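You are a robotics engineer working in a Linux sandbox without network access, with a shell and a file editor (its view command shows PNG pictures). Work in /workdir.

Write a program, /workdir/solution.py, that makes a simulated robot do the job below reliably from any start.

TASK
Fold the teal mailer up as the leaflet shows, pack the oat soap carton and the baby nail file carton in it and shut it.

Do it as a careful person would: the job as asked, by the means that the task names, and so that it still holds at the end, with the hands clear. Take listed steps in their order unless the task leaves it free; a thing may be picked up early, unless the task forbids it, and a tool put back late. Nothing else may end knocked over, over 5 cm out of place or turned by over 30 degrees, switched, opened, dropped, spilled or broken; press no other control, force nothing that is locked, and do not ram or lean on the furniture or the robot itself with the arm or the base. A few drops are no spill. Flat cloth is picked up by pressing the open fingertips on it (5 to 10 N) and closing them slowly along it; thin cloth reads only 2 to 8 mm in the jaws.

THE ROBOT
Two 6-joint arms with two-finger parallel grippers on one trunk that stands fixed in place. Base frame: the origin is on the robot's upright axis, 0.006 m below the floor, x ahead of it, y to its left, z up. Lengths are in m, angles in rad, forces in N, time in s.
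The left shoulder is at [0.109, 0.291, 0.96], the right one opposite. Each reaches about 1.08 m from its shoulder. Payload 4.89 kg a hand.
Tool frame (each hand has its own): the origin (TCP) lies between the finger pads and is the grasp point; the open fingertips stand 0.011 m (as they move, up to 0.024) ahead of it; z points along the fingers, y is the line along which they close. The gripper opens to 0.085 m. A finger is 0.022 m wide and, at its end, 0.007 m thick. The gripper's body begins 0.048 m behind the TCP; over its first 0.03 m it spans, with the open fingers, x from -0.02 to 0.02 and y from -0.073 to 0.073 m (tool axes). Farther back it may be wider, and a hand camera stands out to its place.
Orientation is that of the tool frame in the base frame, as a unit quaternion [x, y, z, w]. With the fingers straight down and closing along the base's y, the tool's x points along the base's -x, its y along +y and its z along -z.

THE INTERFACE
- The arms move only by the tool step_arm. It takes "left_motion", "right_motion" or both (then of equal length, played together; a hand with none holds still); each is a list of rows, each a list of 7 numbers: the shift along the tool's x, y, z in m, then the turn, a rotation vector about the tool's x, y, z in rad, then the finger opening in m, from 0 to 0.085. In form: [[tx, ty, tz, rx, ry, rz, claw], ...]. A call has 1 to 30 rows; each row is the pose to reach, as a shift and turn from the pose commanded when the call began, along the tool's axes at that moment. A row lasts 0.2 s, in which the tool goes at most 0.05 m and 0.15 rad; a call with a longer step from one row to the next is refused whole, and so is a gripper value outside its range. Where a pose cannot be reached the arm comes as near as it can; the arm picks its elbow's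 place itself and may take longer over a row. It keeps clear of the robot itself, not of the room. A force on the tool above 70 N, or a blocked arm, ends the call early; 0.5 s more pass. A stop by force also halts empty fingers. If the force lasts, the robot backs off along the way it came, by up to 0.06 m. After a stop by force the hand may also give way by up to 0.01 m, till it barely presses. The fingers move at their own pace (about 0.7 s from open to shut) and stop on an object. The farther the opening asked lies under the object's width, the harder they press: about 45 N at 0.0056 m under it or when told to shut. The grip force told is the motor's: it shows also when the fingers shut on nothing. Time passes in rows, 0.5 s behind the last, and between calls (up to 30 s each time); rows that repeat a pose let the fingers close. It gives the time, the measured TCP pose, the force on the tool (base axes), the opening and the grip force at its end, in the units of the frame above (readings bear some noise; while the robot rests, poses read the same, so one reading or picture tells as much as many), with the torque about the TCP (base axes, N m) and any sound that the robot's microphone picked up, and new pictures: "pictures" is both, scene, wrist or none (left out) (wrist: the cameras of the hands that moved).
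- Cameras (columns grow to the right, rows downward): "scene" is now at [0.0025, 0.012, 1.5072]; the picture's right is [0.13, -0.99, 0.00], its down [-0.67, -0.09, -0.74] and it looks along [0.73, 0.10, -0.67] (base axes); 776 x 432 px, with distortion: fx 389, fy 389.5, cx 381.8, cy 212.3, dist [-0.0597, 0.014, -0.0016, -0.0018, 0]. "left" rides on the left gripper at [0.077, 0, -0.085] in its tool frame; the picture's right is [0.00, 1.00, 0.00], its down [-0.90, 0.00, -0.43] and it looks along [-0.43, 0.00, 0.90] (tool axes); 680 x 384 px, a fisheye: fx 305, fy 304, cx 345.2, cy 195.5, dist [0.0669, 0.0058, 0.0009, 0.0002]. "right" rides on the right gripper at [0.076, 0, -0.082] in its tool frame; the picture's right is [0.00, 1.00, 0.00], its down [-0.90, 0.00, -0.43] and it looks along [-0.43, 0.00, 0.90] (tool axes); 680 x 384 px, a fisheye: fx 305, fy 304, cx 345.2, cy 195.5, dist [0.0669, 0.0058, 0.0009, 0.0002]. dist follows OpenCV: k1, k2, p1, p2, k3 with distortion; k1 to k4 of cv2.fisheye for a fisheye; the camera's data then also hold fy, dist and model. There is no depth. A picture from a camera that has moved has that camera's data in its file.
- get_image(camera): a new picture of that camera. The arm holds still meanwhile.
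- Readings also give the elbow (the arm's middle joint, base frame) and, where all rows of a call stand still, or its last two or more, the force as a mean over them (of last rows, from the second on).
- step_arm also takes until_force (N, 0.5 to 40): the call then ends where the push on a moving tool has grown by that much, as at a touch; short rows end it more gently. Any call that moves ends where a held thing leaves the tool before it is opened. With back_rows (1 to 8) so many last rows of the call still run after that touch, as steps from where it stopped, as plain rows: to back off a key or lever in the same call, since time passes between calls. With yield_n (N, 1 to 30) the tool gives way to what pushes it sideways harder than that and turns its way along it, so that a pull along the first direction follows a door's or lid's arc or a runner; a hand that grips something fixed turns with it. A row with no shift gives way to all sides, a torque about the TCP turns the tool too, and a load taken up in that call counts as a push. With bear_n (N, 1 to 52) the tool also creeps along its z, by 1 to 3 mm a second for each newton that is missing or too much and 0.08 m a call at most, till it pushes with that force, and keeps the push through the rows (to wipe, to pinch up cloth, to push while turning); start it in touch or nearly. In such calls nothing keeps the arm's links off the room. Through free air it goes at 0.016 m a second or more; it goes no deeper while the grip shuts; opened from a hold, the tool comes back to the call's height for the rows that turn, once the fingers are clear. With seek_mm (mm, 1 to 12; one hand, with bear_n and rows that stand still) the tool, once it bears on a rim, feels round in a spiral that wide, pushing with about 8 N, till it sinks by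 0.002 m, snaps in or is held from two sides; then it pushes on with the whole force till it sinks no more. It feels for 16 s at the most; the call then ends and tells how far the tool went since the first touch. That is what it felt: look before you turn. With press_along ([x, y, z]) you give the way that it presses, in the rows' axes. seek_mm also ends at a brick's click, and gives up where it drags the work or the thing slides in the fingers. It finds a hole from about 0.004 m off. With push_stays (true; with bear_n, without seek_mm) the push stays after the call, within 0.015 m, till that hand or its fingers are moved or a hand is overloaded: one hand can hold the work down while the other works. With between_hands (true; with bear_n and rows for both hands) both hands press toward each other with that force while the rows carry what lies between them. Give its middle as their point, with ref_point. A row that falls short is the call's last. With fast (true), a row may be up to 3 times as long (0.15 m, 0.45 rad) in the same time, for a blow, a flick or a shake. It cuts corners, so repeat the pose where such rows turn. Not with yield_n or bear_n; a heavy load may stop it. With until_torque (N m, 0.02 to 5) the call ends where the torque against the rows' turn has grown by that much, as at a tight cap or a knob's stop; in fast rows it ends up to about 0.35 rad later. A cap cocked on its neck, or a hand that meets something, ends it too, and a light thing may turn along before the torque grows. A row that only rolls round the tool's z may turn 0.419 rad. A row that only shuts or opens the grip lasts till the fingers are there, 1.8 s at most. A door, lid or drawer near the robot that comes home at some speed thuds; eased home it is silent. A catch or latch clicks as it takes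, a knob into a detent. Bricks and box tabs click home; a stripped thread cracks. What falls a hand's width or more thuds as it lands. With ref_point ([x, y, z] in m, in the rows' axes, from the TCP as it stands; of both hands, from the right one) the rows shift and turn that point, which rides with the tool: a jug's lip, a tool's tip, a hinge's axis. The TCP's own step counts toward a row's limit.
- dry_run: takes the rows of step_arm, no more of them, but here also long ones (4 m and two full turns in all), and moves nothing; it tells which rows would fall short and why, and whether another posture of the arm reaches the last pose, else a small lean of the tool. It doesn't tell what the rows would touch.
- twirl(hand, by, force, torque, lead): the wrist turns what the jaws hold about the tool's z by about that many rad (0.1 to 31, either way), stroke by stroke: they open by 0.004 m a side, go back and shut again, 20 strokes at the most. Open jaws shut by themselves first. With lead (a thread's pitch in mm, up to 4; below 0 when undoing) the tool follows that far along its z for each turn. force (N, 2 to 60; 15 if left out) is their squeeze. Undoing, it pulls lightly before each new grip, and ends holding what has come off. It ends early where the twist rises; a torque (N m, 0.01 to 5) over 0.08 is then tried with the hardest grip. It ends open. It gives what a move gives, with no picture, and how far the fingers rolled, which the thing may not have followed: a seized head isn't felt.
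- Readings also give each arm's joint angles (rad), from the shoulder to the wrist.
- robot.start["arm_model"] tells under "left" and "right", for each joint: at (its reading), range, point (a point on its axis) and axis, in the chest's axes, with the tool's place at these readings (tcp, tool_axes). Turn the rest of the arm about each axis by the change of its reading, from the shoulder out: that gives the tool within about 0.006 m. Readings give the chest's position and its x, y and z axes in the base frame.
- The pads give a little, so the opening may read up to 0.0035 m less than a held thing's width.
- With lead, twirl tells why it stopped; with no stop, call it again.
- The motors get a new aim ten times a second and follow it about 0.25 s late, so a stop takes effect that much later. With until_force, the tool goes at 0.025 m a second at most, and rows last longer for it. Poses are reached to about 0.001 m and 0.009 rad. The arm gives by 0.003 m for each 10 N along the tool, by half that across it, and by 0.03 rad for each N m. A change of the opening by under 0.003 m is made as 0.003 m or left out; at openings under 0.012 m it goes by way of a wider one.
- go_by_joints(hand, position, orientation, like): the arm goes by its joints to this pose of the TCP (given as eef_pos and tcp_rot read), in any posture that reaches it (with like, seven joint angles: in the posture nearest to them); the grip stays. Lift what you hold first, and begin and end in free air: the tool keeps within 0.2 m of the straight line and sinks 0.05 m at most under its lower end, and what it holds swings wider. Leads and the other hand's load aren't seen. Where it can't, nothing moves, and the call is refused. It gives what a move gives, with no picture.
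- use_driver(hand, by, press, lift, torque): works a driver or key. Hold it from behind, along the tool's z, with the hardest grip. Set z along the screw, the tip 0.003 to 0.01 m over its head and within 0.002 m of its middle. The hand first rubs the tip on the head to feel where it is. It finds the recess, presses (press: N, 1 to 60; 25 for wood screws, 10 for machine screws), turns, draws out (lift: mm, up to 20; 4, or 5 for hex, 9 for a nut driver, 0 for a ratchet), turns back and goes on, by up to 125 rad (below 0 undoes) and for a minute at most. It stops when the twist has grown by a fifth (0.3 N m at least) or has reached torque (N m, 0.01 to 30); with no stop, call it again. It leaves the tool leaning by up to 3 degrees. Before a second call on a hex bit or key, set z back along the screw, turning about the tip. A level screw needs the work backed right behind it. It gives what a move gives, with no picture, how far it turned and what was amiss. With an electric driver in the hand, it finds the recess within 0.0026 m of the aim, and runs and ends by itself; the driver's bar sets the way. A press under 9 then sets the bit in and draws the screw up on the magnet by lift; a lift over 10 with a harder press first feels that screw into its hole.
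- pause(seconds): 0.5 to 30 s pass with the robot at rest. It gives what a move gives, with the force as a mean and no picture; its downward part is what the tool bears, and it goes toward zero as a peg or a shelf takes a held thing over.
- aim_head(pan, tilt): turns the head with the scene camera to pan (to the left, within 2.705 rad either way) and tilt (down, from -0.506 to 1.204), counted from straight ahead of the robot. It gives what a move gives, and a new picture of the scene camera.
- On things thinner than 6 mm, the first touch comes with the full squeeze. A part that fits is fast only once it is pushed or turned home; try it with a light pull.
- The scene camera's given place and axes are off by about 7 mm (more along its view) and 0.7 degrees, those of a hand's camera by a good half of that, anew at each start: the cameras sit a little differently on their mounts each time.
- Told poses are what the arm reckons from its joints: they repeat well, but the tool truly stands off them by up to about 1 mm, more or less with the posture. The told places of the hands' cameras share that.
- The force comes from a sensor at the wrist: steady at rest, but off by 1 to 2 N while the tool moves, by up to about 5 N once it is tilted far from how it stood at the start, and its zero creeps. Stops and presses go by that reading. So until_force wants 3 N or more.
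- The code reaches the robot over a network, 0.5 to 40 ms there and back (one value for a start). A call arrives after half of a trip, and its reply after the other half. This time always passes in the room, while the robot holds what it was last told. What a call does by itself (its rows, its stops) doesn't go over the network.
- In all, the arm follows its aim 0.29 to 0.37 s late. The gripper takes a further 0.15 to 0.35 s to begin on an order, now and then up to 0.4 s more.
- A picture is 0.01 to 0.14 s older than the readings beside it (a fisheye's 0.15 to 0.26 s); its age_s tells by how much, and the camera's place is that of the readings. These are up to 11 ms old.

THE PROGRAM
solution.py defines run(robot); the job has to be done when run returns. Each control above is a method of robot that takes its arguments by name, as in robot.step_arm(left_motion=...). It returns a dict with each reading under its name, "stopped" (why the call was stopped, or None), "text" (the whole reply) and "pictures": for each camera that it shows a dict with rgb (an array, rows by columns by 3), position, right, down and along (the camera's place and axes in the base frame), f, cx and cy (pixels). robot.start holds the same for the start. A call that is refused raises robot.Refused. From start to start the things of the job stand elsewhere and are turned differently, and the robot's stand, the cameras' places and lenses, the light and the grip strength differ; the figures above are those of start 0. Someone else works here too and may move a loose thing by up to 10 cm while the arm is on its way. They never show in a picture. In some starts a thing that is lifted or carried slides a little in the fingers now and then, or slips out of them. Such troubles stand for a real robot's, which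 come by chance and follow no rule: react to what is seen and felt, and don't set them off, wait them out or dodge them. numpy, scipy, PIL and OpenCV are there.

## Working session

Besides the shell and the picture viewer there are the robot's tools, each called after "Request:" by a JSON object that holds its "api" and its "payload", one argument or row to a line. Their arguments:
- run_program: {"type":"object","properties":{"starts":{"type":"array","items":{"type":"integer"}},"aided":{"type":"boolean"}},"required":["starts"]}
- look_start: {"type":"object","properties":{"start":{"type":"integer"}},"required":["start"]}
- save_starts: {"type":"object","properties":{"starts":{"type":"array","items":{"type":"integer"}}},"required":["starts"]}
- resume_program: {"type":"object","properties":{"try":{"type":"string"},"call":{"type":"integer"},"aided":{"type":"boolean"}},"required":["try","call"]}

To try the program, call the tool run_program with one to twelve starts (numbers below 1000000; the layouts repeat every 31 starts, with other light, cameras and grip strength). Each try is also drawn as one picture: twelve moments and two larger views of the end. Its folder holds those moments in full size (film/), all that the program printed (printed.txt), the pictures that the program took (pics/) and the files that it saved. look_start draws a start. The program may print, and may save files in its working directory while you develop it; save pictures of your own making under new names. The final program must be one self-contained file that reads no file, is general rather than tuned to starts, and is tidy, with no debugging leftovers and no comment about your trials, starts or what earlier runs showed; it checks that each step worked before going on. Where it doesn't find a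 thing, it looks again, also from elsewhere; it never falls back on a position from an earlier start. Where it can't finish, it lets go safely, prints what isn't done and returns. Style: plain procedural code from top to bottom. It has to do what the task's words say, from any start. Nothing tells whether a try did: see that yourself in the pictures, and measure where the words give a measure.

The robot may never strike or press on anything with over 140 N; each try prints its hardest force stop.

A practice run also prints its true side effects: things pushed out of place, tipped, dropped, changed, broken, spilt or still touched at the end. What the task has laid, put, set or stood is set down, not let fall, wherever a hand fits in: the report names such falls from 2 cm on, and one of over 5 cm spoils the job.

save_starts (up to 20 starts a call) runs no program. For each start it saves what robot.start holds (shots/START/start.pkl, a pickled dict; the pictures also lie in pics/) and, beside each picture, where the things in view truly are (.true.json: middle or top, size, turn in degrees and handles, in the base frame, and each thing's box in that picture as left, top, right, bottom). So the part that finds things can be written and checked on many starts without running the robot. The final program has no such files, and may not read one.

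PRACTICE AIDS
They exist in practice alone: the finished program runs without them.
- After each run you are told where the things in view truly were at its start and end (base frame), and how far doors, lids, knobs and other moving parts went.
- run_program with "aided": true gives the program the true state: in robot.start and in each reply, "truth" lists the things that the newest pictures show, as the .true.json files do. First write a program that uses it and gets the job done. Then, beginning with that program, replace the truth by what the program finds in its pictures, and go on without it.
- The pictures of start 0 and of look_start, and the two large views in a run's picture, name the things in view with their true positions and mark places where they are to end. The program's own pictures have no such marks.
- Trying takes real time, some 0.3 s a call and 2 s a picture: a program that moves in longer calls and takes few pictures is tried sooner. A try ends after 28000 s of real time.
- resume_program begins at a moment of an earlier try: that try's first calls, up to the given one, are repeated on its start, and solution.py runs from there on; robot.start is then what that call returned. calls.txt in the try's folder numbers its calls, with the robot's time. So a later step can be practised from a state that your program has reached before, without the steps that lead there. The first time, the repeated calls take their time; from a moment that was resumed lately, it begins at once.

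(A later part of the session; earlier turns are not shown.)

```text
truly, at the start (base frame, m): teal mailer middle [0.715, 0.195, 0.747], turned -111.0 degrees; oat soap carton middle [0.783, -0.15, 0.76], turned -118.0 degrees; teal mailer inside top [0.719, 0.194, 0.748], turned -111.0 degrees; baby nail file carton middle [0.737, -0.237, 0.758], turned -118.0 degrees; teal mailer front wall middle [0.634, 0.227, 0.747], turned to -0.0 degrees (shut 90.0, open 0.0); teal mailer left front ear middle [0.677, 0.334, 0.747], turned to -0.0 degrees (shut 90.0, open 0.0); teal mailer left outer wall middle [0.761, 0.311, 0.747], turned to 0.0 degrees (shut 90.0, open 0.0); teal mailer left wall top middle [0.774, 0.344, 0.747], turned to -0.0 degrees (shut 90.0, open 0.0); teal mailer left inner wall middle [0.786, 0.376, 0.747], turned to -0.0 degrees (shut 90.0, open 0.0); teal mailer back wall middle [0.798, 0.163, 0.747], turned to -0.0 degrees (shut 90.0, open 0.0); teal mailer left back ear middle [0.838, 0.27, 0.747], turned to 0.0 degrees (shut 90.0, open 0.0); teal mailer right front ear middle [0.593, 0.12, 0.747], turned to -0.0 degrees (shut 90.0, open 0.0); teal mailer right outer wall middle [0.67, 0.079, 0.747], turned to 0.0 degrees (shut 90.0, open 0.0); teal mailer right back ear middle [0.754, 0.056, 0.747], turned to 0.0 degrees (shut 90.0, open 0.0); teal mailer right wall top middle [0.657, 0.046, 0.747], turned to -0.0 degrees (shut 90.0, open 0.0); teal mailer left lid wing middle [0.917, 0.229, 0.747], turned to 0.0 degrees (shut 90.0, open 0.0)
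truly, at the end (base frame, m): teal mailer middle [0.671, 0.207, 0.747], turned -88.0 degrees; teal mailer right wall top middle [0.674, 0.116, 0.81], turned to 93.6 degrees (shut 90.0, open 0.0); teal mailer left wall top middle [0.668, 0.297, 0.81], turned to 92.8 degrees (shut 90.0, open 0.0); teal mailer right outer wall middle [0.674, 0.113, 0.779], turned to 89.6 degrees (shut 90.0, open 0.0); teal mailer left outer wall middle [0.668, 0.3, 0.779], turned to 89.6 degrees (shut 90.0, open 0.0); teal mailer right lid wing middle [0.675, 0.124, 0.784], turned to 87.9 degrees (shut 90.0, open 0.0); teal mailer right inner wall middle [0.674, 0.12, 0.778], turned to 86.8 degrees (shut 90.0, open 0.0); teal mailer left inner wall middle [0.668, 0.293, 0.779], turned to 86.6 degrees (shut 90.0, open 0.0); teal mailer lid middle [0.671, 0.207, 0.808], turned to 91.3 degrees (shut 90.0, open 0.0); teal mailer front wall middle [0.614, 0.205, 0.778], turned to 89.3 degrees (shut 90.0, open 0.0); gift tray middle [0.76, -0.194, 0.75], turned -118.0 degrees
truly, parts that move: teal mailer front wall turns from 90 (shut) to 0 (open) degrees: -0 at the start, -0 to 127.2 on the way, 89.3 at the end; teal mailer left front ear turns from 90 (shut) to 0 (open) degrees: -0 at the start, -0 to 144.2 on the way, 89.5 at the end; teal mailer left outer wall turns from 90 (shut) to 0 (open) degrees: 0 at the start, 0 to 90.5 on the way, 89.6 at the end; teal mailer left wall top turns from 90 (shut) to 0 (open) degrees: -0 at the start, -0.4 to 94.1 on the way, 92.8 at the end; teal mailer left inner wall turns from 90 (shut) to 0 (open) degrees: -0 at the start, -0 to 141 on the way, 86.6 at the end; teal mailer back wall turns from 90 (shut) to 0 (open) degrees: -0 at the start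, -0 to 132.5 on the way, 91.1 at the end; teal mailer left back ear turns from 90 (shut) to 0 (open) degrees: 0 at the start, 0 to 143.8 on the way, 89.5 at the end; teal mailer right front ear turns from 90 (shut) to 0 (open) degrees: -0 at the start, -0 to 144 on the way, 89.5 at the end
The mailer is folded, packed and shut.

start 610: the program ran to its end; ended at 684 s after 378 calls; force stops 0; side effects: none; picture: runs/096_start610/film.png
truly, at the start (base frame, m): teal mailer middle [0.742, 0.1, 0.744], turned -78.0 degrees; oat soap carton middle [0.724, -0.206, 0.757], turned -34.0 degrees; teal mailer inside top [0.746, 0.1, 0.745], turned -78.0 degrees; baby nail file carton middle [0.798, -0.256, 0.756], turned -34.0 degrees; gift tray middle [0.761, -0.231, 0.748], turned -34.0 degrees; teal mailer left front ear middle [0.634, 0.194, 0.744], turned to -0.0 degrees (shut 90.0, open 0.0); teal mailer left inner wall middle [0.702, 0.289, 0.744], turned to -0.0 degrees (shut 90.0, open 0.0); teal mailer left wall top middle [0.709, 0.256, 0.744], turned to -0.0 degrees (shut 90.0, open 0.0); teal mailer left outer wall middle [0.716, 0.222, 0.744], turned to 0.0 degrees (shut 90.0, open 0.0); teal mailer front wall middle [0.656, 0.081, 0.744], turned to -0.0 degrees (shut 90.0, open 0.0); teal mailer right inner wall middle [0.782, -0.09, 0.744], turned to -0.0 degrees (shut 90.0, open 0.0); teal mailer right front ear middle [0.681, -0.031, 0.744], turned to -0.0 degrees (shut 90.0, open 0.0); teal mailer right wall top middle [0.775, -0.057, 0.744], turned to -0.0 degrees (shut 90.0, open 0.0); teal mailer left back ear middle [0.803, 0.23, 0.744], turned to 0.0 degrees (shut 90.0, open 0.0); teal mailer right outer wall middle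 [0.768, -0.023, 0.744], turned to 0.0 degrees (shut 90.0, open 0.0)
truly, at the end (base frame, m): teal mailer middle [0.729, 0.178, 0.744], turned -97.0 degrees; teal mailer right wall top middle [0.719, 0.089, 0.807], turned to 92.5 degrees (shut 90.0, open 0.0); teal mailer left wall top middle [0.74, 0.268, 0.807], turned to 93.0 degrees (shut 90.0, open 0.0); teal mailer right outer wall middle [0.719, 0.085, 0.776], turned to 89.6 degrees (shut 90.0, open 0.0); teal mailer left outer wall middle [0.74, 0.271, 0.776], turned to 89.6 degrees (shut 90.0, open 0.0); teal mailer right lid wing middle [0.721, 0.096, 0.781], turned to 87.9 degrees (shut 90.0, open 0.0); teal mailer right inner wall middle [0.72, 0.092, 0.776], turned to 88.0 degrees (shut 90.0, open 0.0); teal mailer left inner wall middle [0.739, 0.264, 0.776], turned to 86.3 degrees (shut 90.0, open 0.0); teal mailer lid middle [0.73, 0.178, 0.805], turned to 91.2 degrees (shut 90.0, open 0.0); teal mailer front wall middle [0.673, 0.185, 0.775], turned to 89.2 degrees (shut 90.0, open 0.0); gift tray middle [0.761, -0.231, 0.748], turned -34.0 degrees
truly, parts that move: teal mailer left front ear turns from 90 (shut) to 0 (open) degrees: -0 at the start, -0 to 146.8 on the way, 89.5 at the end; teal mailer left inner wall turns from 90 (shut) to 0 (open) degrees: -0 at the start, -0 to 139.8 on the way, 86.3 at the end; teal mailer left wall top turns from 90 (shut) to 0 (open) degrees: -0 at the start, -0.2 to 94.4 on the way, 93 at the end; teal mailer left outer wall turns from 90 (shut) to 0 (open) degrees: 0 at the start, 0 to 90.5 on the way, 89.6 at the end; teal mailer front wall turns from 90 (shut) to 0 (open) degrees: -0 at the start, -0 to 126.8 on the way, 89.2 at the end; teal mailer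 right inner wall turns from 90 (shut) to 0 (open) degrees: -0 at the start, -0 to 140 on the way, 88 at the end; teal mailer right front ear turns from 90 (shut) to 0 (open) degrees: -0 at the start, -0 to 142.7 on the way, 89.5 at the end; teal mailer right wall top turns from 90 (shut) to 0 (open) degrees: -0 at the start, -0 to 92.9 on the way, 92.5 at the end
The mailer is folded, packed and shut.

start 612: the program ran to its end; ended at 660 s after 380 calls; force stops 0; side effects: none; picture: runs/096_start612/film.png
truly, at the start (base frame, m): teal mailer middle [0.719, 0.112, 0.741], turned -72.0 degrees; oat soap carton middle [0.893, -0.252, 0.754], turned -103.0 degrees; teal mailer inside top [0.723, 0.113, 0.742], turned -72.0 degrees; baby nail file carton middle [0.873, -0.342, 0.752], turned -103.0 degrees; teal mailer left wall top middle [0.671, 0.265, 0.741], turned to -0.0 degrees (shut 90.0, open 0.0); teal mailer left inner wall middle [0.661, 0.297, 0.741], turned to -0.0 degrees (shut 90.0, open 0.0); teal mailer left outer wall middle [0.682, 0.231, 0.741], turned to 0.0 degrees (shut 90.0, open 0.0); teal mailer left front ear middle [0.602, 0.196, 0.741], turned to -0.0 degrees (shut 90.0, open 0.0); teal mailer left back ear middle [0.767, 0.248, 0.741], turned to 0.0 degrees (shut 90.0, open 0.0); gift tray middle [0.883, -0.297, 0.744], turned -103.0 degrees; teal mailer right inner wall middle [0.778, -0.073, 0.741], turned to -0.0 degrees (shut 90.0, open 0.0); teal mailer right front ear middle [0.671, -0.024, 0.741], turned to -0.0 degrees (shut 90.0, open 0.0); teal mailer right wall top middle [0.767, -0.04, 0.741], turned to -0.0 degrees (shut 90.0, open 0.0); teal mailer front wall middle [0.636, 0.086, 0.741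], turned to -0.0 degrees (shut 90.0, open 0.0); teal mailer left lid wing middle [0.854, 0.265, 0.741], turned to 0.0 degrees (shut 90.0, open 0.0); teal mailer back wall middle [0.803, 0.139, 0.741], turned to -0.0 degrees (shut 90.0, open 0.0)
truly, at the end (base frame, m): teal mailer middle [0.727, 0.149, 0.741], turned -91.0 degrees; teal mailer left wall top middle [0.728, 0.24, 0.803], turned to 92.9 degrees (shut 90.0, open 0.0); teal mailer right wall top middle [0.726, 0.059, 0.803], turned to 92.8 degrees (shut 90.0, open 0.0); teal mailer left outer wall middle [0.728, 0.243, 0.772], turned to 89.6 degrees (shut 90.0, open 0.0); teal mailer right outer wall middle [0.726, 0.056, 0.772], turned to 89.6 degrees (shut 90.0, open 0.0); teal mailer right lid wing middle [0.727, 0.067, 0.778], turned to 87.9 degrees (shut 90.0, open 0.0); teal mailer left inner wall middle [0.728, 0.236, 0.772], turned to 86.6 degrees (shut 90.0, open 0.0); teal mailer right inner wall middle [0.726, 0.063, 0.772], turned to 87.6 degrees (shut 90.0, open 0.0); teal mailer lid middle [0.728, 0.149, 0.801], turned to 91.2 degrees (shut 90.0, open 0.0); teal mailer front wall middle [0.67, 0.15, 0.772], turned to 89.2 degrees (shut 90.0, open 0.0); gift tray middle [0.883, -0.297, 0.744], turned -103.0 degrees
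truly, parts that move: teal mailer left wall top turns from 90 (shut) to 0 (open) degrees: -0 at the start, -0.3 to 95.1 on the way, 92.9 at the end; teal mailer left inner wall turns from 90 (shut) to 0 (open) degrees: -0 at the start, -0 to 141 on the way, 86.6 at the end; teal mailer left outer wall turns from 90 (shut) to 0 (open) degrees: 0 at the start, 0 to 90.5 on the way, 89.6 at the end; teal mailer left front ear turns from 90 (shut) to 0 (open) degrees: -0 at the start, -0 to 143.9 on the way, 89.5 at the end; teal mailer left back ear turns from 90 (shut) to 0 (open) degrees: 0 at the start, 0 to 143.1 on the way, 89.5 at the end; teal mailer right inner wall turns from 90 (shut) to 0 (open) degrees: -0 at the start, -0 to 140.7 on the way, 87.6 at the end; teal mailer right front ear turns from 90 (shut) to 0 (open) degrees: -0 at the start, -0 to 140.7 on the way, 89.5 at the end; teal mailer right wall top turns from 90 (shut) to 0 (open) degrees: -0 at the start, -0 to 93.2 on the way, 92.8 at the end
The mailer is folded, packed and shut.

start 614: the program ran to its end; ended at 683 s after 376 calls; force stops 0; side effects: none; picture: runs/096_start614/film.png
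truly, at the start (base frame, m): teal mailer middle [0.625, 0.153, 0.734], turned -66.0 degrees; oat soap carton middle [0.821, -0.18, 0.748], turned -174.0 degrees; teal mailer inside top [0.628, 0.155, 0.736], turned -66.0 degrees; baby nail file carton middle [0.724, -0.19, 0.746], turned -174.0 degrees; teal mailer left back ear middle [0.656, 0.294, 0.734], turned to 0.0 degrees (shut 90.0, open 0.0); teal mailer back wall middle [0.705, 0.189, 0.734], turned to -0.0 degrees (shut 90.0, open 0.0); teal mailer left lid wing middle [0.741, 0.321, 0.734], turned to 0.0 degrees (shut 90.0, open 0.0); teal mailer lid middle [0.784, 0.225, 0.734], turned to -0.0 degrees (shut 90.0, open 0.0); teal mailer left outer wall middle [0.573, 0.267, 0.734], turned to 0.0 degrees (shut 90.0, open 0.0); teal mailer left wall top middle [0.559, 0.299, 0.734], turned to -0.0 degrees (shut 90.0, open 0.0); teal mailer left inner wall middle [0.545, 0.33, 0.734], turned to -0.0 degrees (shut 90.0, open 0.0); teal mailer tuck flap middle [0.859, 0.259, 0.734], turned to -0.0 degrees (shut 90.0, open 0.0); teal mailer right back ear middle [0.751, 0.084, 0.734], turned to 0.0 degrees (shut 90.0, open 0.0); teal mailer right lid wing middle [0.827, 0.129, 0.734], turned to 0.0 degrees (shut 90.0, open 0.0); teal mailer left front ear middle [0.498, 0.223, 0.734], turned to -0.0 degrees (shut 90.0, open 0.0); teal mailer front wall middle [0.545, 0.117, 0.734], turned to -0.0 degrees (shut 90.0, open 0.0)
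truly, at the end (base frame, m): teal mailer middle [0.632, 0.158, 0.734], turned -85.0 degrees; teal mailer left wall top middle [0.624, 0.248, 0.797], turned to 91.3 degrees (shut 90.0, open 0.0); teal mailer right wall top middle [0.641, 0.068, 0.797], turned to 94.0 degrees (shut 90.0, open 0.0); teal mailer left outer wall middle [0.623, 0.251, 0.766], turned to 89.6 degrees (shut 90.0, open 0.0); teal mailer right outer wall middle [0.641, 0.065, 0.766], turned to 89.6 degrees (shut 90.0, open 0.0); teal mailer right lid wing middle [0.641, 0.076, 0.772], turned to 87.9 degrees (shut 90.0, open 0.0); teal mailer left inner wall middle [0.624, 0.244, 0.766], turned to 88.3 degrees (shut 90.0, open 0.0); teal mailer right inner wall middle [0.641, 0.072, 0.766], turned to 86.4 degrees (shut 90.0, open 0.0); teal mailer lid middle [0.633, 0.158, 0.795], turned to 91.2 degrees (shut 90.0, open 0.0); teal mailer front wall middle [0.576, 0.153, 0.766], turned to 89.2 degrees (shut 90.0, open 0.0); gift tray middle [0.772, -0.185, 0.738], turned -174.0 degrees
truly, parts that move: teal mailer left back ear turns from 90 (shut) to 0 (open) degrees: 0 at the start, -0.2 to 144.5 on the way, 89.5 at the end; teal mailer back wall turns from 90 (shut) to 0 (open) degrees: -0 at the start, -0 to 134.3 on the way, 91.1 at the end; teal mailer left lid wing turns from 90 (shut) to 0 (open) degrees: 0 at the start, 0 to 94.8 on the way, 88.8 at the end; teal mailer lid turns from 90 (shut) to 0 (open) degrees: -0 at the start, -70.3 to 91.3 on the way, 91.2 at the end; teal mailer left outer wall turns from 90 (shut) to 0 (open) degrees: 0 at the start, 0 to 90.5 on the way, 89.6 at the end; teal mailer left wall top turns from 90 (shut) to 0 (open) degrees: -0 at the start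, -0.3 to 94.4 on the way, 91.3 at the end; teal mailer left inner wall turns from 90 (shut) to 0 (open) degrees: -0 at the start, -0 to 142.4 on the way, 88.3 at the end; teal mailer tuck flap turns from 90 (shut) to 0 (open) degrees: -0 at the start, -0 to 117.5 on the way, 88.4 at the end
The mailer is folded, packed and shut.

start 616: the program ran to its end; ended at 705 s after 400 calls; force stops 0; side effects: none; picture: runs/096_start616/film.png
truly, at the start (base frame, m): teal mailer middle [0.792, 0.249, 0.749], turned -49.0 degrees; oat soap carton middle [1.019, -0.081, 0.763], turned 109.0 degrees; teal mailer inside top [0.795, 0.251, 0.751], turned -49.0 degrees; baby nail file carton middle [0.989, 0.006, 0.761], turned 109.0 degrees; teal mailer left front ear middle [0.651, 0.278, 0.749], turned to -0.0 degrees (shut 90.0, open 0.0); teal mailer left wall top middle [0.687, 0.369, 0.749], turned to -0.0 degrees (shut 90.0, open 0.0); teal mailer left outer wall middle [0.71, 0.343, 0.749], turned to 0.0 degrees (shut 90.0, open 0.0); teal mailer left inner wall middle [0.664, 0.395, 0.749], turned to -0.0 degrees (shut 90.0, open 0.0); teal mailer left back ear middle [0.781, 0.392, 0.749], turned to 0.0 degrees (shut 90.0, open 0.0); teal mailer front wall middle [0.726, 0.191, 0.749], turned to -0.0 degrees (shut 90.0, open 0.0); teal mailer back wall middle [0.858, 0.307, 0.749], turned to -0.0 degrees (shut 90.0, open 0.0); teal mailer left lid wing middle [0.854, 0.443, 0.749], turned to 0.0 degrees (shut 90.0, open 0.0); teal mailer right front ear middle [0.802, 0.105, 0.749], turned to -0.0 degrees (shut 90.0, open 0.0); teal mailer lid middle [0.923, 0.364, 0.749], turned to -0.0 degrees (shut 90.0, open 0.0); teal mailer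 right outer wall middle [0.874, 0.155, 0.749], turned to 0.0 degrees (shut 90.0, open 0.0); teal mailer right back ear middle [0.933, 0.219, 0.749], turned to 0.0 degrees (shut 90.0, open 0.0)
truly, at the end (base frame, m): teal mailer middle [0.777, 0.181, 0.749], turned -82.0 degrees; teal mailer left wall top middle [0.765, 0.27, 0.812], turned to 93.1 degrees (shut 90.0, open 0.0); teal mailer right wall top middle [0.789, 0.092, 0.812], turned to 92.4 degrees (shut 90.0, open 0.0); teal mailer left outer wall middle [0.764, 0.274, 0.781], turned to 89.6 degrees (shut 90.0, open 0.0); teal mailer right outer wall middle [0.789, 0.088, 0.781], turned to 89.6 degrees (shut 90.0, open 0.0); teal mailer right lid wing middle [0.789, 0.099, 0.787], turned to 87.9 degrees (shut 90.0, open 0.0); teal mailer left inner wall middle [0.765, 0.267, 0.781], turned to 86.3 degrees (shut 90.0, open 0.0); teal mailer right inner wall middle [0.788, 0.095, 0.781], turned to 88.0 degrees (shut 90.0, open 0.0); teal mailer lid middle [0.777, 0.181, 0.81], turned to 91.3 degrees (shut 90.0, open 0.0); teal mailer front wall middle [0.72, 0.173, 0.78], turned to 89.3 degrees (shut 90.0, open 0.0); gift tray middle [1.004, -0.038, 0.752], turned 109.0 degrees
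truly, parts that move: teal mailer left front ear turns from 90 (shut) to 0 (open) degrees: -0 at the start, -0 to 145.1 on the way, 89.5 at the end; teal mailer left wall top turns from 90 (shut) to 0 (open) degrees: -0 at the start, -0.3 to 94.6 on the way, 93.1 at the end; teal mailer left outer wall turns from 90 (shut) to 0 (open) degrees: 0 at the start, 0 to 90.5 on the way, 89.6 at the end; teal mailer left inner wall turns from 90 (shut) to 0 (open) degrees: -0 at the start, -0 to 140.8 on the way, 86.3 at the end; teal mailer left back ear turns from 90 (shut) to 0 (open) degrees: 0 at the start, 0 to 144.8 on the way, 89.5 at the end; teal mailer front wall turns from 90 (shut) to 0 (open) degrees: -0 at the start, -0 to 129 on the way, 89.3 at the end; teal mailer back wall turns from 90 (shut) to 0 (open) degrees: -0 at the start, -0.1 to 131.8 on the way, 91 at the end; teal mailer left lid wing turns from 90 (shut) to 0 (open) degrees: 0 at the start, 0 to 93.9 on the way, 89 at the end
The mailer is folded, packed and shut.

start 619: the program ran to its end; ended at 666 s after 383 calls; force stops 0; side effects: none; picture: runs/096_start619/film.png
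truly, at the start (base frame, m): teal mailer middle [0.729, 0.427, 0.733], turned -107.0 degrees; oat soap carton middle [0.897, 0.059, 0.746], turned 140.0 degrees; teal mailer inside top [0.732, 0.426, 0.735], turned -107.0 degrees; baby nail file carton middle [0.827, 0.117, 0.744], turned 140.0 degrees; teal mailer left front ear middle [0.68, 0.562, 0.733], turned to -0.0 degrees (shut 90.0, open 0.0); teal mailer front wall middle [0.645, 0.453, 0.733], turned to -0.0 degrees (shut 90.0, open 0.0); teal mailer left outer wall middle [0.766, 0.546, 0.733], turned to 0.0 degrees (shut 90.0, open 0.0); teal mailer left wall top middle [0.776, 0.579, 0.733], turned to -0.0 degrees (shut 90.0, open 0.0); teal mailer right front ear middle [0.612, 0.343, 0.733], turned to -0.0 degrees (shut 90.0, open 0.0); teal mailer left inner wall middle [0.786, 0.612, 0.733], turned to -0.0 degrees (shut 90.0, open 0.0); teal mailer right outer wall middle [0.691, 0.307, 0.733], turned to 0.0 degrees (shut 90.0, open 0.0); teal mailer left back ear middle [0.846, 0.511, 0.733], turned to 0.0 degrees (shut 90.0, open 0.0); teal mailer back wall middle [0.813, 0.401, 0.733], turned to -0.0 degrees (shut 90.0, open 0.0); teal mailer right wall top middle [0.681, 0.274, 0.733], turned to -0.0 degrees (shut 90.0, open 0.0); teal mailer right inner wall middle [0.671, 0.242, 0.733], turned to -0.0 degrees (shut 90.0, open 0.0); teal mailer right back ear middle [0.777, 0.291, 0.733], turned to 0.0 degrees (shut 90.0, open 0.0)
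truly, at the end (base frame, m): teal mailer middle [0.691, 0.373, 0.733], turned -95.0 degrees; teal mailer right wall top middle [0.683, 0.283, 0.796], turned to 93.9 degrees (shut 90.0, open 0.0); teal mailer left wall top middle [0.698, 0.463, 0.796], turned to 93.0 degrees (shut 90.0, open 0.0); teal mailer right outer wall middle [0.683, 0.28, 0.765], turned to 89.6 degrees (shut 90.0, open 0.0); teal mailer left outer wall middle [0.698, 0.466, 0.765], turned to 89.6 degrees (shut 90.0, open 0.0); teal mailer right lid wing middle [0.685, 0.29, 0.771], turned to 87.9 degrees (shut 90.0, open 0.0); teal mailer right inner wall middle [0.684, 0.286, 0.765], turned to 86.5 degrees (shut 90.0, open 0.0); teal mailer left inner wall middle [0.697, 0.459, 0.765], turned to 86.4 degrees (shut 90.0, open 0.0); teal mailer lid middle [0.691, 0.373, 0.794], turned to 91.3 degrees (shut 90.0, open 0.0); teal mailer front wall middle [0.634, 0.377, 0.764], turned to 89.3 degrees (shut 90.0, open 0.0); gift tray middle [0.862, 0.088, 0.736], turned 140.0 degrees
truly, parts that move: teal mailer left front ear turns from 90 (shut) to 0 (open) degrees: -0 at the start, -0 to 143.3 on the way, 89.5 at the end; teal mailer front wall turns from 90 (shut) to 0 (open) degrees: -0 at the start, -0 to 126.8 on the way, 89.3 at the end; teal mailer left outer wall turns from 90 (shut) to 0 (open) degrees: 0 at the start, 0 to 90.5 on the way, 89.6 at the end; teal mailer left wall top turns from 90 (shut) to 0 (open) degrees: -0 at the start, -0.2 to 94.6 on the way, 93 at the end; teal mailer right front ear turns from 90 (shut) to 0 (open) degrees: -0 at the start, -0 to 142.7 on the way, 89.5 at the end; teal mailer left inner wall turns from 90 (shut) to 0 (open) degrees: -0 at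 the start, -0 to 139.3 on the way, 86.4 at the end; teal mailer right outer wall turns from 90 (shut) to 0 (open) degrees: 0 at the start, 0 to 90.5 on the way, 89.6 at the end; teal mailer left back ear turns from 90 (shut) to 0 (open) degrees: 0 at the start, 0 to 143.2 on the way, 89.5 at the end
The mailer is folded, packed and shut.

start 620: the program ran to its end; ended at 683 s after 386 calls; force stops 0; side effects: none; picture: runs/096_start620/film.png
truly, at the start (base frame, m): teal mailer middle [0.777, 0.3, 0.748], turned -110.0 degrees; oat soap carton middle [0.978, 0.012, 0.76], turned -155.0 degrees; teal mailer inside top [0.781, 0.298, 0.749], turned -110.0 degrees; baby nail file carton middle [0.887, -0.031, 0.759], turned -155.0 degrees; teal mailer front wall middle [0.695, 0.33, 0.748], turned to -0.0 degrees (shut 90.0, open 0.0); teal mailer right front ear middle [0.656, 0.222, 0.748], turned to -0.0 degrees (shut 90.0, open 0.0); teal mailer left front ear middle [0.736, 0.438, 0.748], turned to -0.0 degrees (shut 90.0, open 0.0); teal mailer right outer wall middle [0.734, 0.182, 0.748], turned to 0.0 degrees (shut 90.0, open 0.0); teal mailer left outer wall middle [0.821, 0.417, 0.748], turned to 0.0 degrees (shut 90.0, open 0.0); teal mailer right wall top middle [0.722, 0.15, 0.748], turned to -0.0 degrees (shut 90.0, open 0.0); teal mailer left wall top middle [0.833, 0.449, 0.748], turned to -0.0 degrees (shut 90.0, open 0.0); teal mailer right inner wall middle [0.71, 0.118, 0.748], turned to -0.0 degrees (shut 90.0, open 0.0); teal mailer back wall middle [0.86, 0.269, 0.748], turned to -0.0 degrees (shut 90.0, open 0.0); teal mailer left inner wall middle [0.845, 0.482, 0.748], turned to -0.0 degrees (shut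 90.0, open 0.0); teal mailer right back ear middle [0.819, 0.162, 0.748], turned to 0.0 degrees (shut 90.0, open 0.0); teal mailer left back ear middle [0.899, 0.377, 0.748], turned to 0.0 degrees (shut 90.0, open 0.0)
truly, at the end (base frame, m): teal mailer middle [0.749, 0.226, 0.748], turned -91.0 degrees; teal mailer left wall top middle [0.751, 0.316, 0.81], turned to 92.9 degrees (shut 90.0, open 0.0); teal mailer left outer wall middle [0.751, 0.32, 0.779], turned to 89.6 degrees (shut 90.0, open 0.0); teal mailer left inner wall middle [0.751, 0.312, 0.779], turned to 86.5 degrees (shut 90.0, open 0.0); teal mailer lid middle [0.749, 0.226, 0.808], turned to 91.3 degrees (shut 90.0, open 0.0); teal mailer front wall middle [0.692, 0.227, 0.779], turned to 89.3 degrees (shut 90.0, open 0.0); teal mailer right wall top middle [0.747, 0.136, 0.811], turned to 91.8 degrees (shut 90.0, open 0.0); teal mailer right inner wall middle [0.747, 0.139, 0.779], turned to 88.6 degrees (shut 90.0, open 0.0); teal mailer right outer wall middle [0.747, 0.132, 0.779], turned to 89.6 degrees (shut 90.0, open 0.0)
truly, parts that move: teal mailer front wall turns from 90 (shut) to 0 (open) degrees: -0 at the start, -0 to 129.4 on the way, 89.3 at the end; teal mailer right front ear turns from 90 (shut) to 0 (open) degrees: -0 at the start, -0 to 142.7 on the way, 89.5 at the end; teal mailer left front ear turns from 90 (shut) to 0 (open) degrees: -0 at the start, -0 to 143.9 on the way, 89.5 at the end; teal mailer right outer wall turns from 90 (shut) to 0 (open) degrees: 0 at the start, 0 to 90.5 on the way, 89.6 at the end; teal mailer left outer wall turns from 90 (shut) to 0 (open) degrees: 0 at the start, 0 to 90.5 on the way, 89.6 at the end; teal mailer right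 wall top turns from 90 (shut) to 0 (open) degrees: -0 at the start, -0 to 92 on the way, 91.8 at the end; teal mailer left wall top turns from 90 (shut) to 0 (open) degrees: -0 at the start, -0.2 to 94.7 on the way, 92.9 at the end; teal mailer right inner wall turns from 90 (shut) to 0 (open) degrees: -0 at the start, -0 to 139.3 on the way, 88.6 at the end
The mailer is folded, packed and shut.

start 623: the program ran to its end; ended at 652 s after 377 calls; force stops 0; side effects: none; picture: runs/096_start623/film.png
truly, at the start (base frame, m): teal mailer middle [0.747, 0.231, 0.733], turned -110.0 degrees; oat soap carton middle [0.854, -0.111, 0.746], turned -39.0 degrees; teal mailer inside top [0.751, 0.23, 0.734], turned -110.0 degrees; baby nail file carton middle [0.932, -0.175, 0.745], turned -39.0 degrees; teal mailer right front ear middle [0.627, 0.152, 0.733], turned to -0.0 degrees (shut 90.0, open 0.0); teal mailer front wall middle [0.664, 0.26, 0.733], turned to -0.0 degrees (shut 90.0, open 0.0); teal mailer right outer wall middle [0.705, 0.113, 0.733], turned to 0.0 degrees (shut 90.0, open 0.0); teal mailer right wall top middle [0.693, 0.08, 0.733], turned to -0.0 degrees (shut 90.0, open 0.0); teal mailer left front ear middle [0.704, 0.368, 0.733], turned to -0.0 degrees (shut 90.0, open 0.0); teal mailer right inner wall middle [0.682, 0.048, 0.733], turned to -0.0 degrees (shut 90.0, open 0.0); teal mailer left outer wall middle [0.789, 0.349, 0.733], turned to 0.0 degrees (shut 90.0, open 0.0); teal mailer right back ear middle [0.79, 0.094, 0.733], turned to 0.0 degrees (shut 90.0, open 0.0); teal mailer back wall middle [0.83, 0.202, 0.733], turned to -0.0 degrees (shut 90.0, open 0.0); teal mailer left wall top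 middle [0.801, 0.382, 0.733], turned to -0.0 degrees (shut 90.0, open 0.0)
truly, at the end (base frame, m): teal mailer middle [0.74, 0.192, 0.733], turned -95.0 degrees; teal mailer right wall top middle [0.732, 0.102, 0.796], turned to 93.5 degrees (shut 90.0, open 0.0); teal mailer left wall top middle [0.748, 0.282, 0.796], turned to 91.4 degrees (shut 90.0, open 0.0); teal mailer right outer wall middle [0.732, 0.098, 0.765], turned to 89.6 degrees (shut 90.0, open 0.0); teal mailer left outer wall middle [0.748, 0.285, 0.765], turned to 89.6 degrees (shut 90.0, open 0.0); teal mailer right lid wing middle [0.734, 0.109, 0.77], turned to 87.9 degrees (shut 90.0, open 0.0); teal mailer right inner wall middle [0.733, 0.105, 0.765], turned to 86.9 degrees (shut 90.0, open 0.0); teal mailer left inner wall middle [0.747, 0.278, 0.765], turned to 87.9 degrees (shut 90.0, open 0.0); teal mailer lid middle [0.74, 0.192, 0.794], turned to 91.4 degrees (shut 90.0, open 0.0); teal mailer front wall middle [0.683, 0.196, 0.764], turned to 89.3 degrees (shut 90.0, open 0.0); gift tray middle [0.893, -0.143, 0.737], turned -39.0 degrees
truly, parts that move: teal mailer right front ear turns from 90 (shut) to 0 (open) degrees: -0 at the start, -0 to 143.1 on the way, 89.5 at the end; teal mailer front wall turns from 90 (shut) to 0 (open) degrees: -0 at the start, -0 to 128 on the way, 89.3 at the end; teal mailer right outer wall turns from 90 (shut) to 0 (open) degrees: 0 at the start, 0 to 90.5 on the way, 89.6 at the end; teal mailer right wall top turns from 90 (shut) to 0 (open) degrees: -0 at the start, -0.3 to 93.7 on the way, 93.5 at the end; teal mailer left front ear turns from 90 (shut) to 0 (open) degrees: -0 at the start, -0 to 143.3 on the way, 89.5 at the end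; teal mailer right inner wall turns from 90 (shut) to 0 (open) degrees: -0 at the start, -0 to 139.9 on the way, 86.9 at the end; teal mailer left outer wall turns from 90 (shut) to 0 (open) degrees: 0 at the start, 0 to 90.5 on the way, 89.6 at the end; teal mailer right back ear turns from 90 (shut) to 0 (open) degrees: 0 at the start, 0 to 143.3 on the way, 89.5 at the end
The mailer is folded, packed and shut.

start 627: the program ran to its end; ended at 799 s after 467 calls; force stops 0; side effects: none; picture: runs/096_start627/film.png
truly, at the start (base frame, m): teal mailer middle [0.695, 0.113, 0.744], turned -83.0 degrees; oat soap carton middle [0.799, -0.226, 0.757], turned -106.0 degrees; teal mailer inside top [0.699, 0.114, 0.746], turned -83.0 degrees; baby nail file carton middle [0.772, -0.317, 0.755], turned -106.0 degrees; teal mailer left front ear middle [0.595, 0.217, 0.744], turned to -0.0 degrees (shut 90.0, open 0.0); teal mailer left outer wall middle [0.68, 0.237, 0.744], turned to 0.0 degrees (shut 90.0, open 0.0); teal mailer left wall top middle [0.676, 0.272, 0.744], turned to -0.0 degrees (shut 90.0, open 0.0); teal mailer left inner wall middle [0.672, 0.306, 0.744], turned to -0.0 degrees (shut 90.0, open 0.0); teal mailer front wall middle [0.608, 0.103, 0.744], turned to -0.0 degrees (shut 90.0, open 0.0); teal mailer left back ear middle [0.767, 0.237, 0.744], turned to 0.0 degrees (shut 90.0, open 0.0); teal mailer back wall middle [0.782, 0.124, 0.744], turned to -0.0 degrees (shut 90.0, open 0.0); teal mailer right front ear middle [0.622, -0.011, 0.744], turned to -0.0 degrees (shut 90.0, open 0.0); teal mailer right outer wall middle [0.71, -0.011, 0.744], turned to 0.0 degrees (shut 90.0, open 0.0); teal mailer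 left lid wing middle [0.856, 0.238, 0.744], turned to 0.0 degrees (shut 90.0, open 0.0); teal mailer lid middle [0.868, 0.134, 0.744], turned to -0.0 degrees (shut 90.0, open 0.0); teal mailer right back ear middle [0.794, 0.009, 0.744], turned to 0.0 degrees (shut 90.0, open 0.0)
truly, at the end (base frame, m): teal mailer middle [0.643, 0.113, 0.744], turned -87.0 degrees; oat soap carton middle [0.657, 0.074, 0.757], turned -88.0 degrees; teal mailer inside top [0.647, 0.114, 0.746], turned -87.0 degrees; baby nail file carton middle [0.655, 0.158, 0.755], turned -89.0 degrees; teal mailer left lid wing middle [0.718, 0.22, 0.858], turned to 27.5 degrees (shut 90.0, open 0.0); teal mailer left wall top middle [0.639, 0.204, 0.807], turned to 92.7 degrees (shut 90.0, open 0.0); teal mailer right wall top middle [0.648, 0.023, 0.807], turned to 93.0 degrees (shut 90.0, open 0.0); teal mailer right lid wing middle [0.738, 0.013, 0.852], turned to 0.3 degrees (shut 90.0, open 0.0); teal mailer right front ear middle [0.616, 0.022, 0.775], turned to 89.5 degrees (shut 90.0, open 0.0); teal mailer left front ear middle [0.607, 0.202, 0.775], turned to 89.5 degrees (shut 90.0, open 0.0); teal mailer left outer wall middle [0.638, 0.207, 0.776], turned to 89.6 degrees (shut 90.0, open 0.0); teal mailer right outer wall middle [0.648, 0.02, 0.776], turned to 89.6 degrees (shut 90.0, open 0.0); teal mailer left inner wall middle [0.639, 0.2, 0.776], turned to 86.6 degrees (shut 90.0, open 0.0); teal mailer right inner wall middle [0.648, 0.027, 0.776], turned to 86.4 degrees (shut 90.0, open 0.0); teal mailer tuck flap middle [0.78, 0.121, 0.919], turned to 0.1 degrees (shut 90.0, open 0.0); teal mailer lid middle [0.732, 0.118, 0.852], turned to -34.7 degrees (shut 90.0, open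 0.0)
truly, parts that move: teal mailer left front ear turns from 90 (shut) to 0 (open) degrees: -0 at the start, -0 to 145.3 on the way, 89.5 at the end; teal mailer left outer wall turns from 90 (shut) to 0 (open) degrees: 0 at the start, 0 to 90.5 on the way, 89.6 at the end; teal mailer left wall top turns from 90 (shut) to 0 (open) degrees: -0 at the start, -0.4 to 95.1 on the way, 92.7 at the end; teal mailer left inner wall turns from 90 (shut) to 0 (open) degrees: -0 at the start, -0 to 140.9 on the way, 86.6 at the end; teal mailer front wall turns from 90 (shut) to 0 (open) degrees: -0 at the start, -0 to 128.6 on the way, 89.4 at the end; teal mailer left back ear turns from 90 (shut) to 0 (open) degrees: 0 at the start, 0 to 144 on the way, 89.5 at the end; teal mailer back wall turns from 90 (shut) to 0 (open) degrees: -0 at the start, -0 to 131.6 on the way, 89.3 at the end; teal mailer right front ear turns from 90 (shut) to 0 (open) degrees: -0 at the start, -0 to 143 on the way, 89.5 at the end
Stopped: the oat soap carton could not be packed. Not done: packing both cartons, folding the lid's flaps, shutting the lid, seeing that the tray is in its place.
```

```bash
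cd /workdir; cat src/70_pack.py; ls runs/096_start627/pics/*.png | wc -l; sed -n '245,470p' runs/096_start627/calls.txt | awk '{printf "%s", ($4=="get_image"?"i":"s"); if ($1%20==0) printf " [%s] ",$1}'
```

```text
# ---------------------------------------------------------------- packing the cartons

def foot_of(carton):
    return to_mailer([carton[key] for key in 'xyz'])


def laid_at(carton, point):
    """The same carton with its foot on a point of the mailer's frame and its length along Y."""
    return dict(carton, yaw=known['yaw'], **dict(zip('xyz', to_room(point))))


def berth(name, carton, s):
    """The carton's place on this side of the floor: a finger's thickness from the other one, well behind the tuck flap."""
    return np.array([s * (57 + carton['wide'] / 2 - USUAL_SIZE[name]['wide']),
                     min(12, known['deep'] - 4 - carton['long'] / 2), CARD])


def on_carton(carton, lean, gap, back=0):
    """The fingers either side of the carton, or so far short of it; near a side wall they lean away from that."""
    x, y, _ = foot_of(carton)
    roll = -np.sign(x) * np.clip(1.1 * (abs(x) + carton['wide'] / 2 - 48), 0, 25) * (abs(x) < 85 and abs(y) < 55)
    point = [0, 8 * sind(lean), carton.get('grasp height', 3) + 11 * sind(lean) + carton['wide'] / 2 * sind(abs(roll))]
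    return *pose(point, turn('y', roll) * turn('x', lean) * DOWN, carton['wide'], (0, 0, back), carton)[:2], gap


def lies_packed(carton):
    """Whether the carton is inside, clear of where the lid's wings and tuck flap go."""
    x, y, _ = to_mailer(np.c_[carton_corners(carton), [0] * 4]).T
    return abs(x).max() < known['wide'] - 15 and 6 - known['deep'] < y.min() and y.max() < known['deep']


def toward_shoulder(hand, point):
    """The heading with which a hand at this point has its camera toward its shoulder."""
    x, y, _ = to_mailer(shoulder(hand)) - point
    return np.degrees(np.arctan2(x, -y))


def look_inside(hand):
    tool = lean_for_reach(hand, [0, 20, 125], DOWN, 'y') * DOWN
    travel({hand: [shifted(hand, UP * max(0, 110 - where(hand)[2])), pose([0, 20, 10], tool, 84, (0, 0, 115))]})
    return take_views(hand)[0]


def look_for(name):
    """Looks for a carton on the tray, between the tray and the mailer, in the mailer, and last from the head."""
    tray = to_mailer([*known['tray'].mean(0), known['z']])
    for point, back in ((tray, 170), (np.array([210, 40, 0]), 170), (tray + [50, 50, 0], 260)):
        tool = turn('z', toward_shoulder(RIGHT, point)) * turn('x', 25) * DOWN
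        travel({RIGHT: [pose(point, tool, 84, (0, 0, back))]})
        carton = find_carton(*take_views(RIGHT), name)
        if carton and foot_of(carton)[0] > known['wide']:
            return carton
    withdraw(RIGHT)
    carton = find_carton(look_inside(LEFT), name)
    withdraw(LEFT)
    travel({RIGHT: [rest_pose(RIGHT, 430)]})
    carton = carton or find_carton(*take_views('scene'), name)
    if not carton:
        raise Trouble(f'the {name} was not found')
    return carton


def lid_clearance(hand, target):
    rims = np.concatenate([np.linspace(a, b, 5) @ axes.T[:2] + origin for axes, origin, outline in folded(known)
                           for a, b in zip(outline, np.roll(outline, 1, 0))])
    balls = arm_balls(hand, target)[:34]
    return (np.linalg.norm(rims[rims[:, 2] > known['z'] + 75, None] - balls[:, :3], axis=2) - balls[:, 3]).min()


def both_ways(carton):
    """The carton as seen from either of its ends, as far as a wrist can turn that way."""
    headings = (carton['yaw'] - known['yaw'] + np.array([0, 180])) % 360 - 180
    return [dict(carton, yaw=known['yaw'] + heading) for heading in headings if abs(heading) < 125]


def awkwardness(hand, targets):
    """Grows as the arm comes near the lid at these targets; infinite if it would meet the lid or fall short."""
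    if min(spare_reach(hand, target) for target in targets) < 8:
        return np.inf
    tight = max(0, -min(lid_clearance(hand, target) for target in targets))
    return 2 * tight if tight < 20 else np.inf


def choose_grasp(carton, goal):
    """The hand, the carton turned to its better end, and the lean with which to carry it to the goal; or None."""
    def cost(grasp):
        hand, turned, lean = grasp
        if spare_reach(hand, on_carton(laid_at(turned, goal + 75 * UP), lean, 70)) < 8:
            return np.inf
        targets = [on_carton(dict(turned, z=turned['z'] + up), lean, 70) for up in (0, 35)]
        return lean + abs(turned['yaw'] - known['yaw']) / 6 + 15 * (hand == LEFT) + awkwardness(hand, targets)

    best = min(product((RIGHT, LEFT), both_ways(carton), range(0, 37, 6)), key=cost)
    return best if cost(best) < np.inf else None


def draw_nearer(name, carton):
    """Slides a carton that is too far off to be grasped along the tray, with shut fingers that lean over its far side."""
    def stroke(turned, lean, roll):
        return [pose([np.sign(roll) * (drawn - carton['wide'] / 2 - 14), 8 * sind(lean), carton['high'] + z],
                     turn('y', roll) * turn('x', lean) * DOWN, state=turned)
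                for drawn, z in ((50, 70), (-8, 12), (-11, -10), (min(105, 3.5 * abs(roll)), -5))]

    def cost(stance):
        return stance[1] / 4 + abs(stance[2]) + awkwardness(RIGHT, stroke(*stance))

    best = min(product(both_ways(carton), (0, 10, 20), range(-46, 47, 4)), key=cost)
    if cost(best) == np.inf:
        raise Trouble(f'the {name} is out of reach')
    travel({RIGHT: stroke(*best)[:2]})
    move(RIGHT, *stroke(*best)[2:], until_force=6)
    travel({RIGHT: [shifted(RIGHT, 50 * UP)]})
    known['tray touched'] = True


def push_mailer_aside(by):
    """Slides the mailer to the left by the inside of its wall."""
    x = 16 - known['wide']
    withdraw(RIGHT)
    travel({LEFT: [pose([x + 14, 22, z], DOWN) for z in (120, 45)]})
    move(LEFT, *[pose([x - by + back, 22, 45], DOWN) for back in (0, 10)], step=5)
    known.update(zip('xyz', to_room([-by, 0, 0])))
    withdraw(LEFT)
    track(CAMERAS)


def reach_round(hand, name, carton, lean):
    """Brings the open fingers down either side of the carton, looking on the way. Gives the carton as last seen."""
    for back, tolerance in ((130, 60), (55, 12)):
        travel({hand: [on_carton(carton, lean, carton['wide'] + 22, back)]})
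        view, = take_views(hand)
        seen = (back > 100 and find_carton(view, name)) or see_again(view, name, carton, dict(x=4, y=4, yaw=6, wide=4))
        if not seen or np.linalg.norm(foot_of(seen) - foot_of(carton)) > tolerance:
            return None
        carton = {**carton, **seen, 'yaw': carton['yaw'] + (seen['yaw'] - carton['yaw'] + 90) % 180 - 90}
    if move(hand, on_carton(carton, lean, carton['wide'] + 22), until_force=5, wait=2):
        return None
    slide = slid_by(hand, name, carton)
    return carton if slide is not None and np.hypot(*slide[:2]) < 8 else None


def grip_lightly(hand, carton, lean):
    """Jaws sent well under a carton's width crush it, so each stroke ends just a hair tighter. Gives the opening."""
    gap = carton['wide'] + 3.5
    while gap > carton['wide'] - 3:
        move(hand, *[on_carton(carton, lean, gap + 7)] * 2, on_carton(carton, lean, gap), wait=3)
        squeeze = arm.now[f'{hand}_finger_force']
        if squeeze > 1.8:
            return gap
        gap -= .15 if squeeze > .5 else .35
    return None


def slid_by(hand, name, carton):
    """How far the held carton is from where it should be, or None if it has left the fingers."""
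    seen = see_again(*take_views(hand), name, carton, dict(x=4, y=4, z=4))
    return foot_of(seen) - foot_of(carton) if seen and seen['z'] > carton['z'] - carton['high'] else None


def carry_in(hand, name, carton, lean, gap, s):
    """Carries the carton low over the table, lifts it over the wall and sets it down. Tells whether it got there."""
    goal, over = berth(name, carton, s), known['high'] + 12
    stops = [dict(carton, z=carton['z'] + 33), laid_at(carton, [200, 0, 36])] if abs(foot_of(carton)[0]) > 85 else []
    if stops:
        if move(hand, *[on_carton(stop, lean, gap) for stop in stops], step=25, wait=2, carrying=True):
            return False
        track([HAND[-SIDE[hand]], 'scene'])
        slide = slid_by(hand, name, stops[-1])
        if slide is None and arm.now[f'{hand}_finger_force'] < .7:
            return False
        y = 0 if slide is None else -np.clip(slide[1], -12, 12)
        goal[1] += y
        stops = [laid_at(carton, point) for point in ([145, 0, over], [goal[0], y, over], [goal[0], y, over - 20])]
        if move(hand, *[on_carton(stop, lean, gap) for stop in stops], step=25, carrying=True):
            return False
    # A finger that lands on the other carton ends the way down early; the hand then moves aside and goes on.
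    for aside in (0, 3, 6):
        path = [on_carton(laid_at(carton, goal + [s * aside, 0, z]), min(lean, 30), gap) for z in (3, -1.5)]
        if aside:
            move(hand, (np.r_[path[0][0][:2], measured(hand)[0][2] + 3], *path[0][1:]), carrying=True)
        move(hand, *path, until_force=4, carrying=True)
        if measured(hand)[0][2] < path[0][0][2] + 4:
            break
    if where(hand)[2] < 30:
        return True
    stops = [laid_at(carton, point) for point in ([*goal[:2], over], [180, 0, over], [180, 0, 0])]
    move(hand, *[on_carton(stop, lean, gap) for stop in stops], step=15, carrying=True)
    return False


def pass_lid(hand):
    """On its way to and from the tray the left hand goes round the front of the open lid."""
    if hand == LEFT:
        travel({RIGHT: [rest_pose(RIGHT, 430)]})
        move(LEFT, shifted(LEFT, UP * max(0, 60 - where(LEFT)[2])), pose([185, -25, 140], turn('y', -15) * DOWN, 84))


def pack_carton(name, s):
    for attempt in range(8):
        # A carton that has been drawn or dropped may lie against the tray's rim, so the fingers then stay above that.
        carton = {**look_for(name), 'grasp height': 10 if attempt % 4 else 3}
        if lies_packed(carton):
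            return
        x, y, _ = foot_of(carton)
        if known['wide'] < x < 175 and abs(y) < 100:
            push_mailer_aside(185 - x)
        grasp = choose_grasp(carton, berth(name, carton, s))
        if not grasp:
            draw_nearer(name, carton)
            continue
        hand, carton, lean = grasp
        pass_lid(hand)
        carton = reach_round(hand, name, carton, lean)
        gap = carton and grip_lightly(hand, carton, lean)
        arrived = gap and carry_in(hand, name, carton, lean, gap, s)
        if carton:
            tcp, tool, gap = shifted(hand, 0 * UP, carton['wide'] + 9)
            travel({hand: [(tcp, tool, gap)] * 3 + [(tcp + tool.apply(-30 * UP), tool, gap)]})
        if where(hand)[0] > known['wide']:
            pass_lid(hand)
        carton = arrived and find_carton(look_inside(hand), name)
        withdraw(hand)
        if carton and lies_packed(carton):
            return
    raise Trouble(f'the {name} could not be packed')


def pack_cartons():
    """Packs the carton that is easier to reach first, on the side of the floor that is farther from the tray."""
    far = {name: np.linalg.norm(foot_of(look_for(name)) - to_mailer(shoulder(RIGHT))) for name in (SOAP, FILES)}
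    for name, s in zip(sorted(far, key=far.get), (-1, 1)):
        known['packed'].append(s)
        pack_carton(name, s)
    withdraw(LEFT, RIGHT)


138
isisisisisisssss [260] ssssssssiiissssissis [280] isisissssssssssssssi [300] iissssissisisississi [320] sisissssisisississsi [340] sissssisisississsisi [360] ssssisisississsisiss [380] sisisississsisisssis [400] isississsisisissssss [420] ssssissisisississsis [440] isisssssssssssssssss [460] sssssss
```

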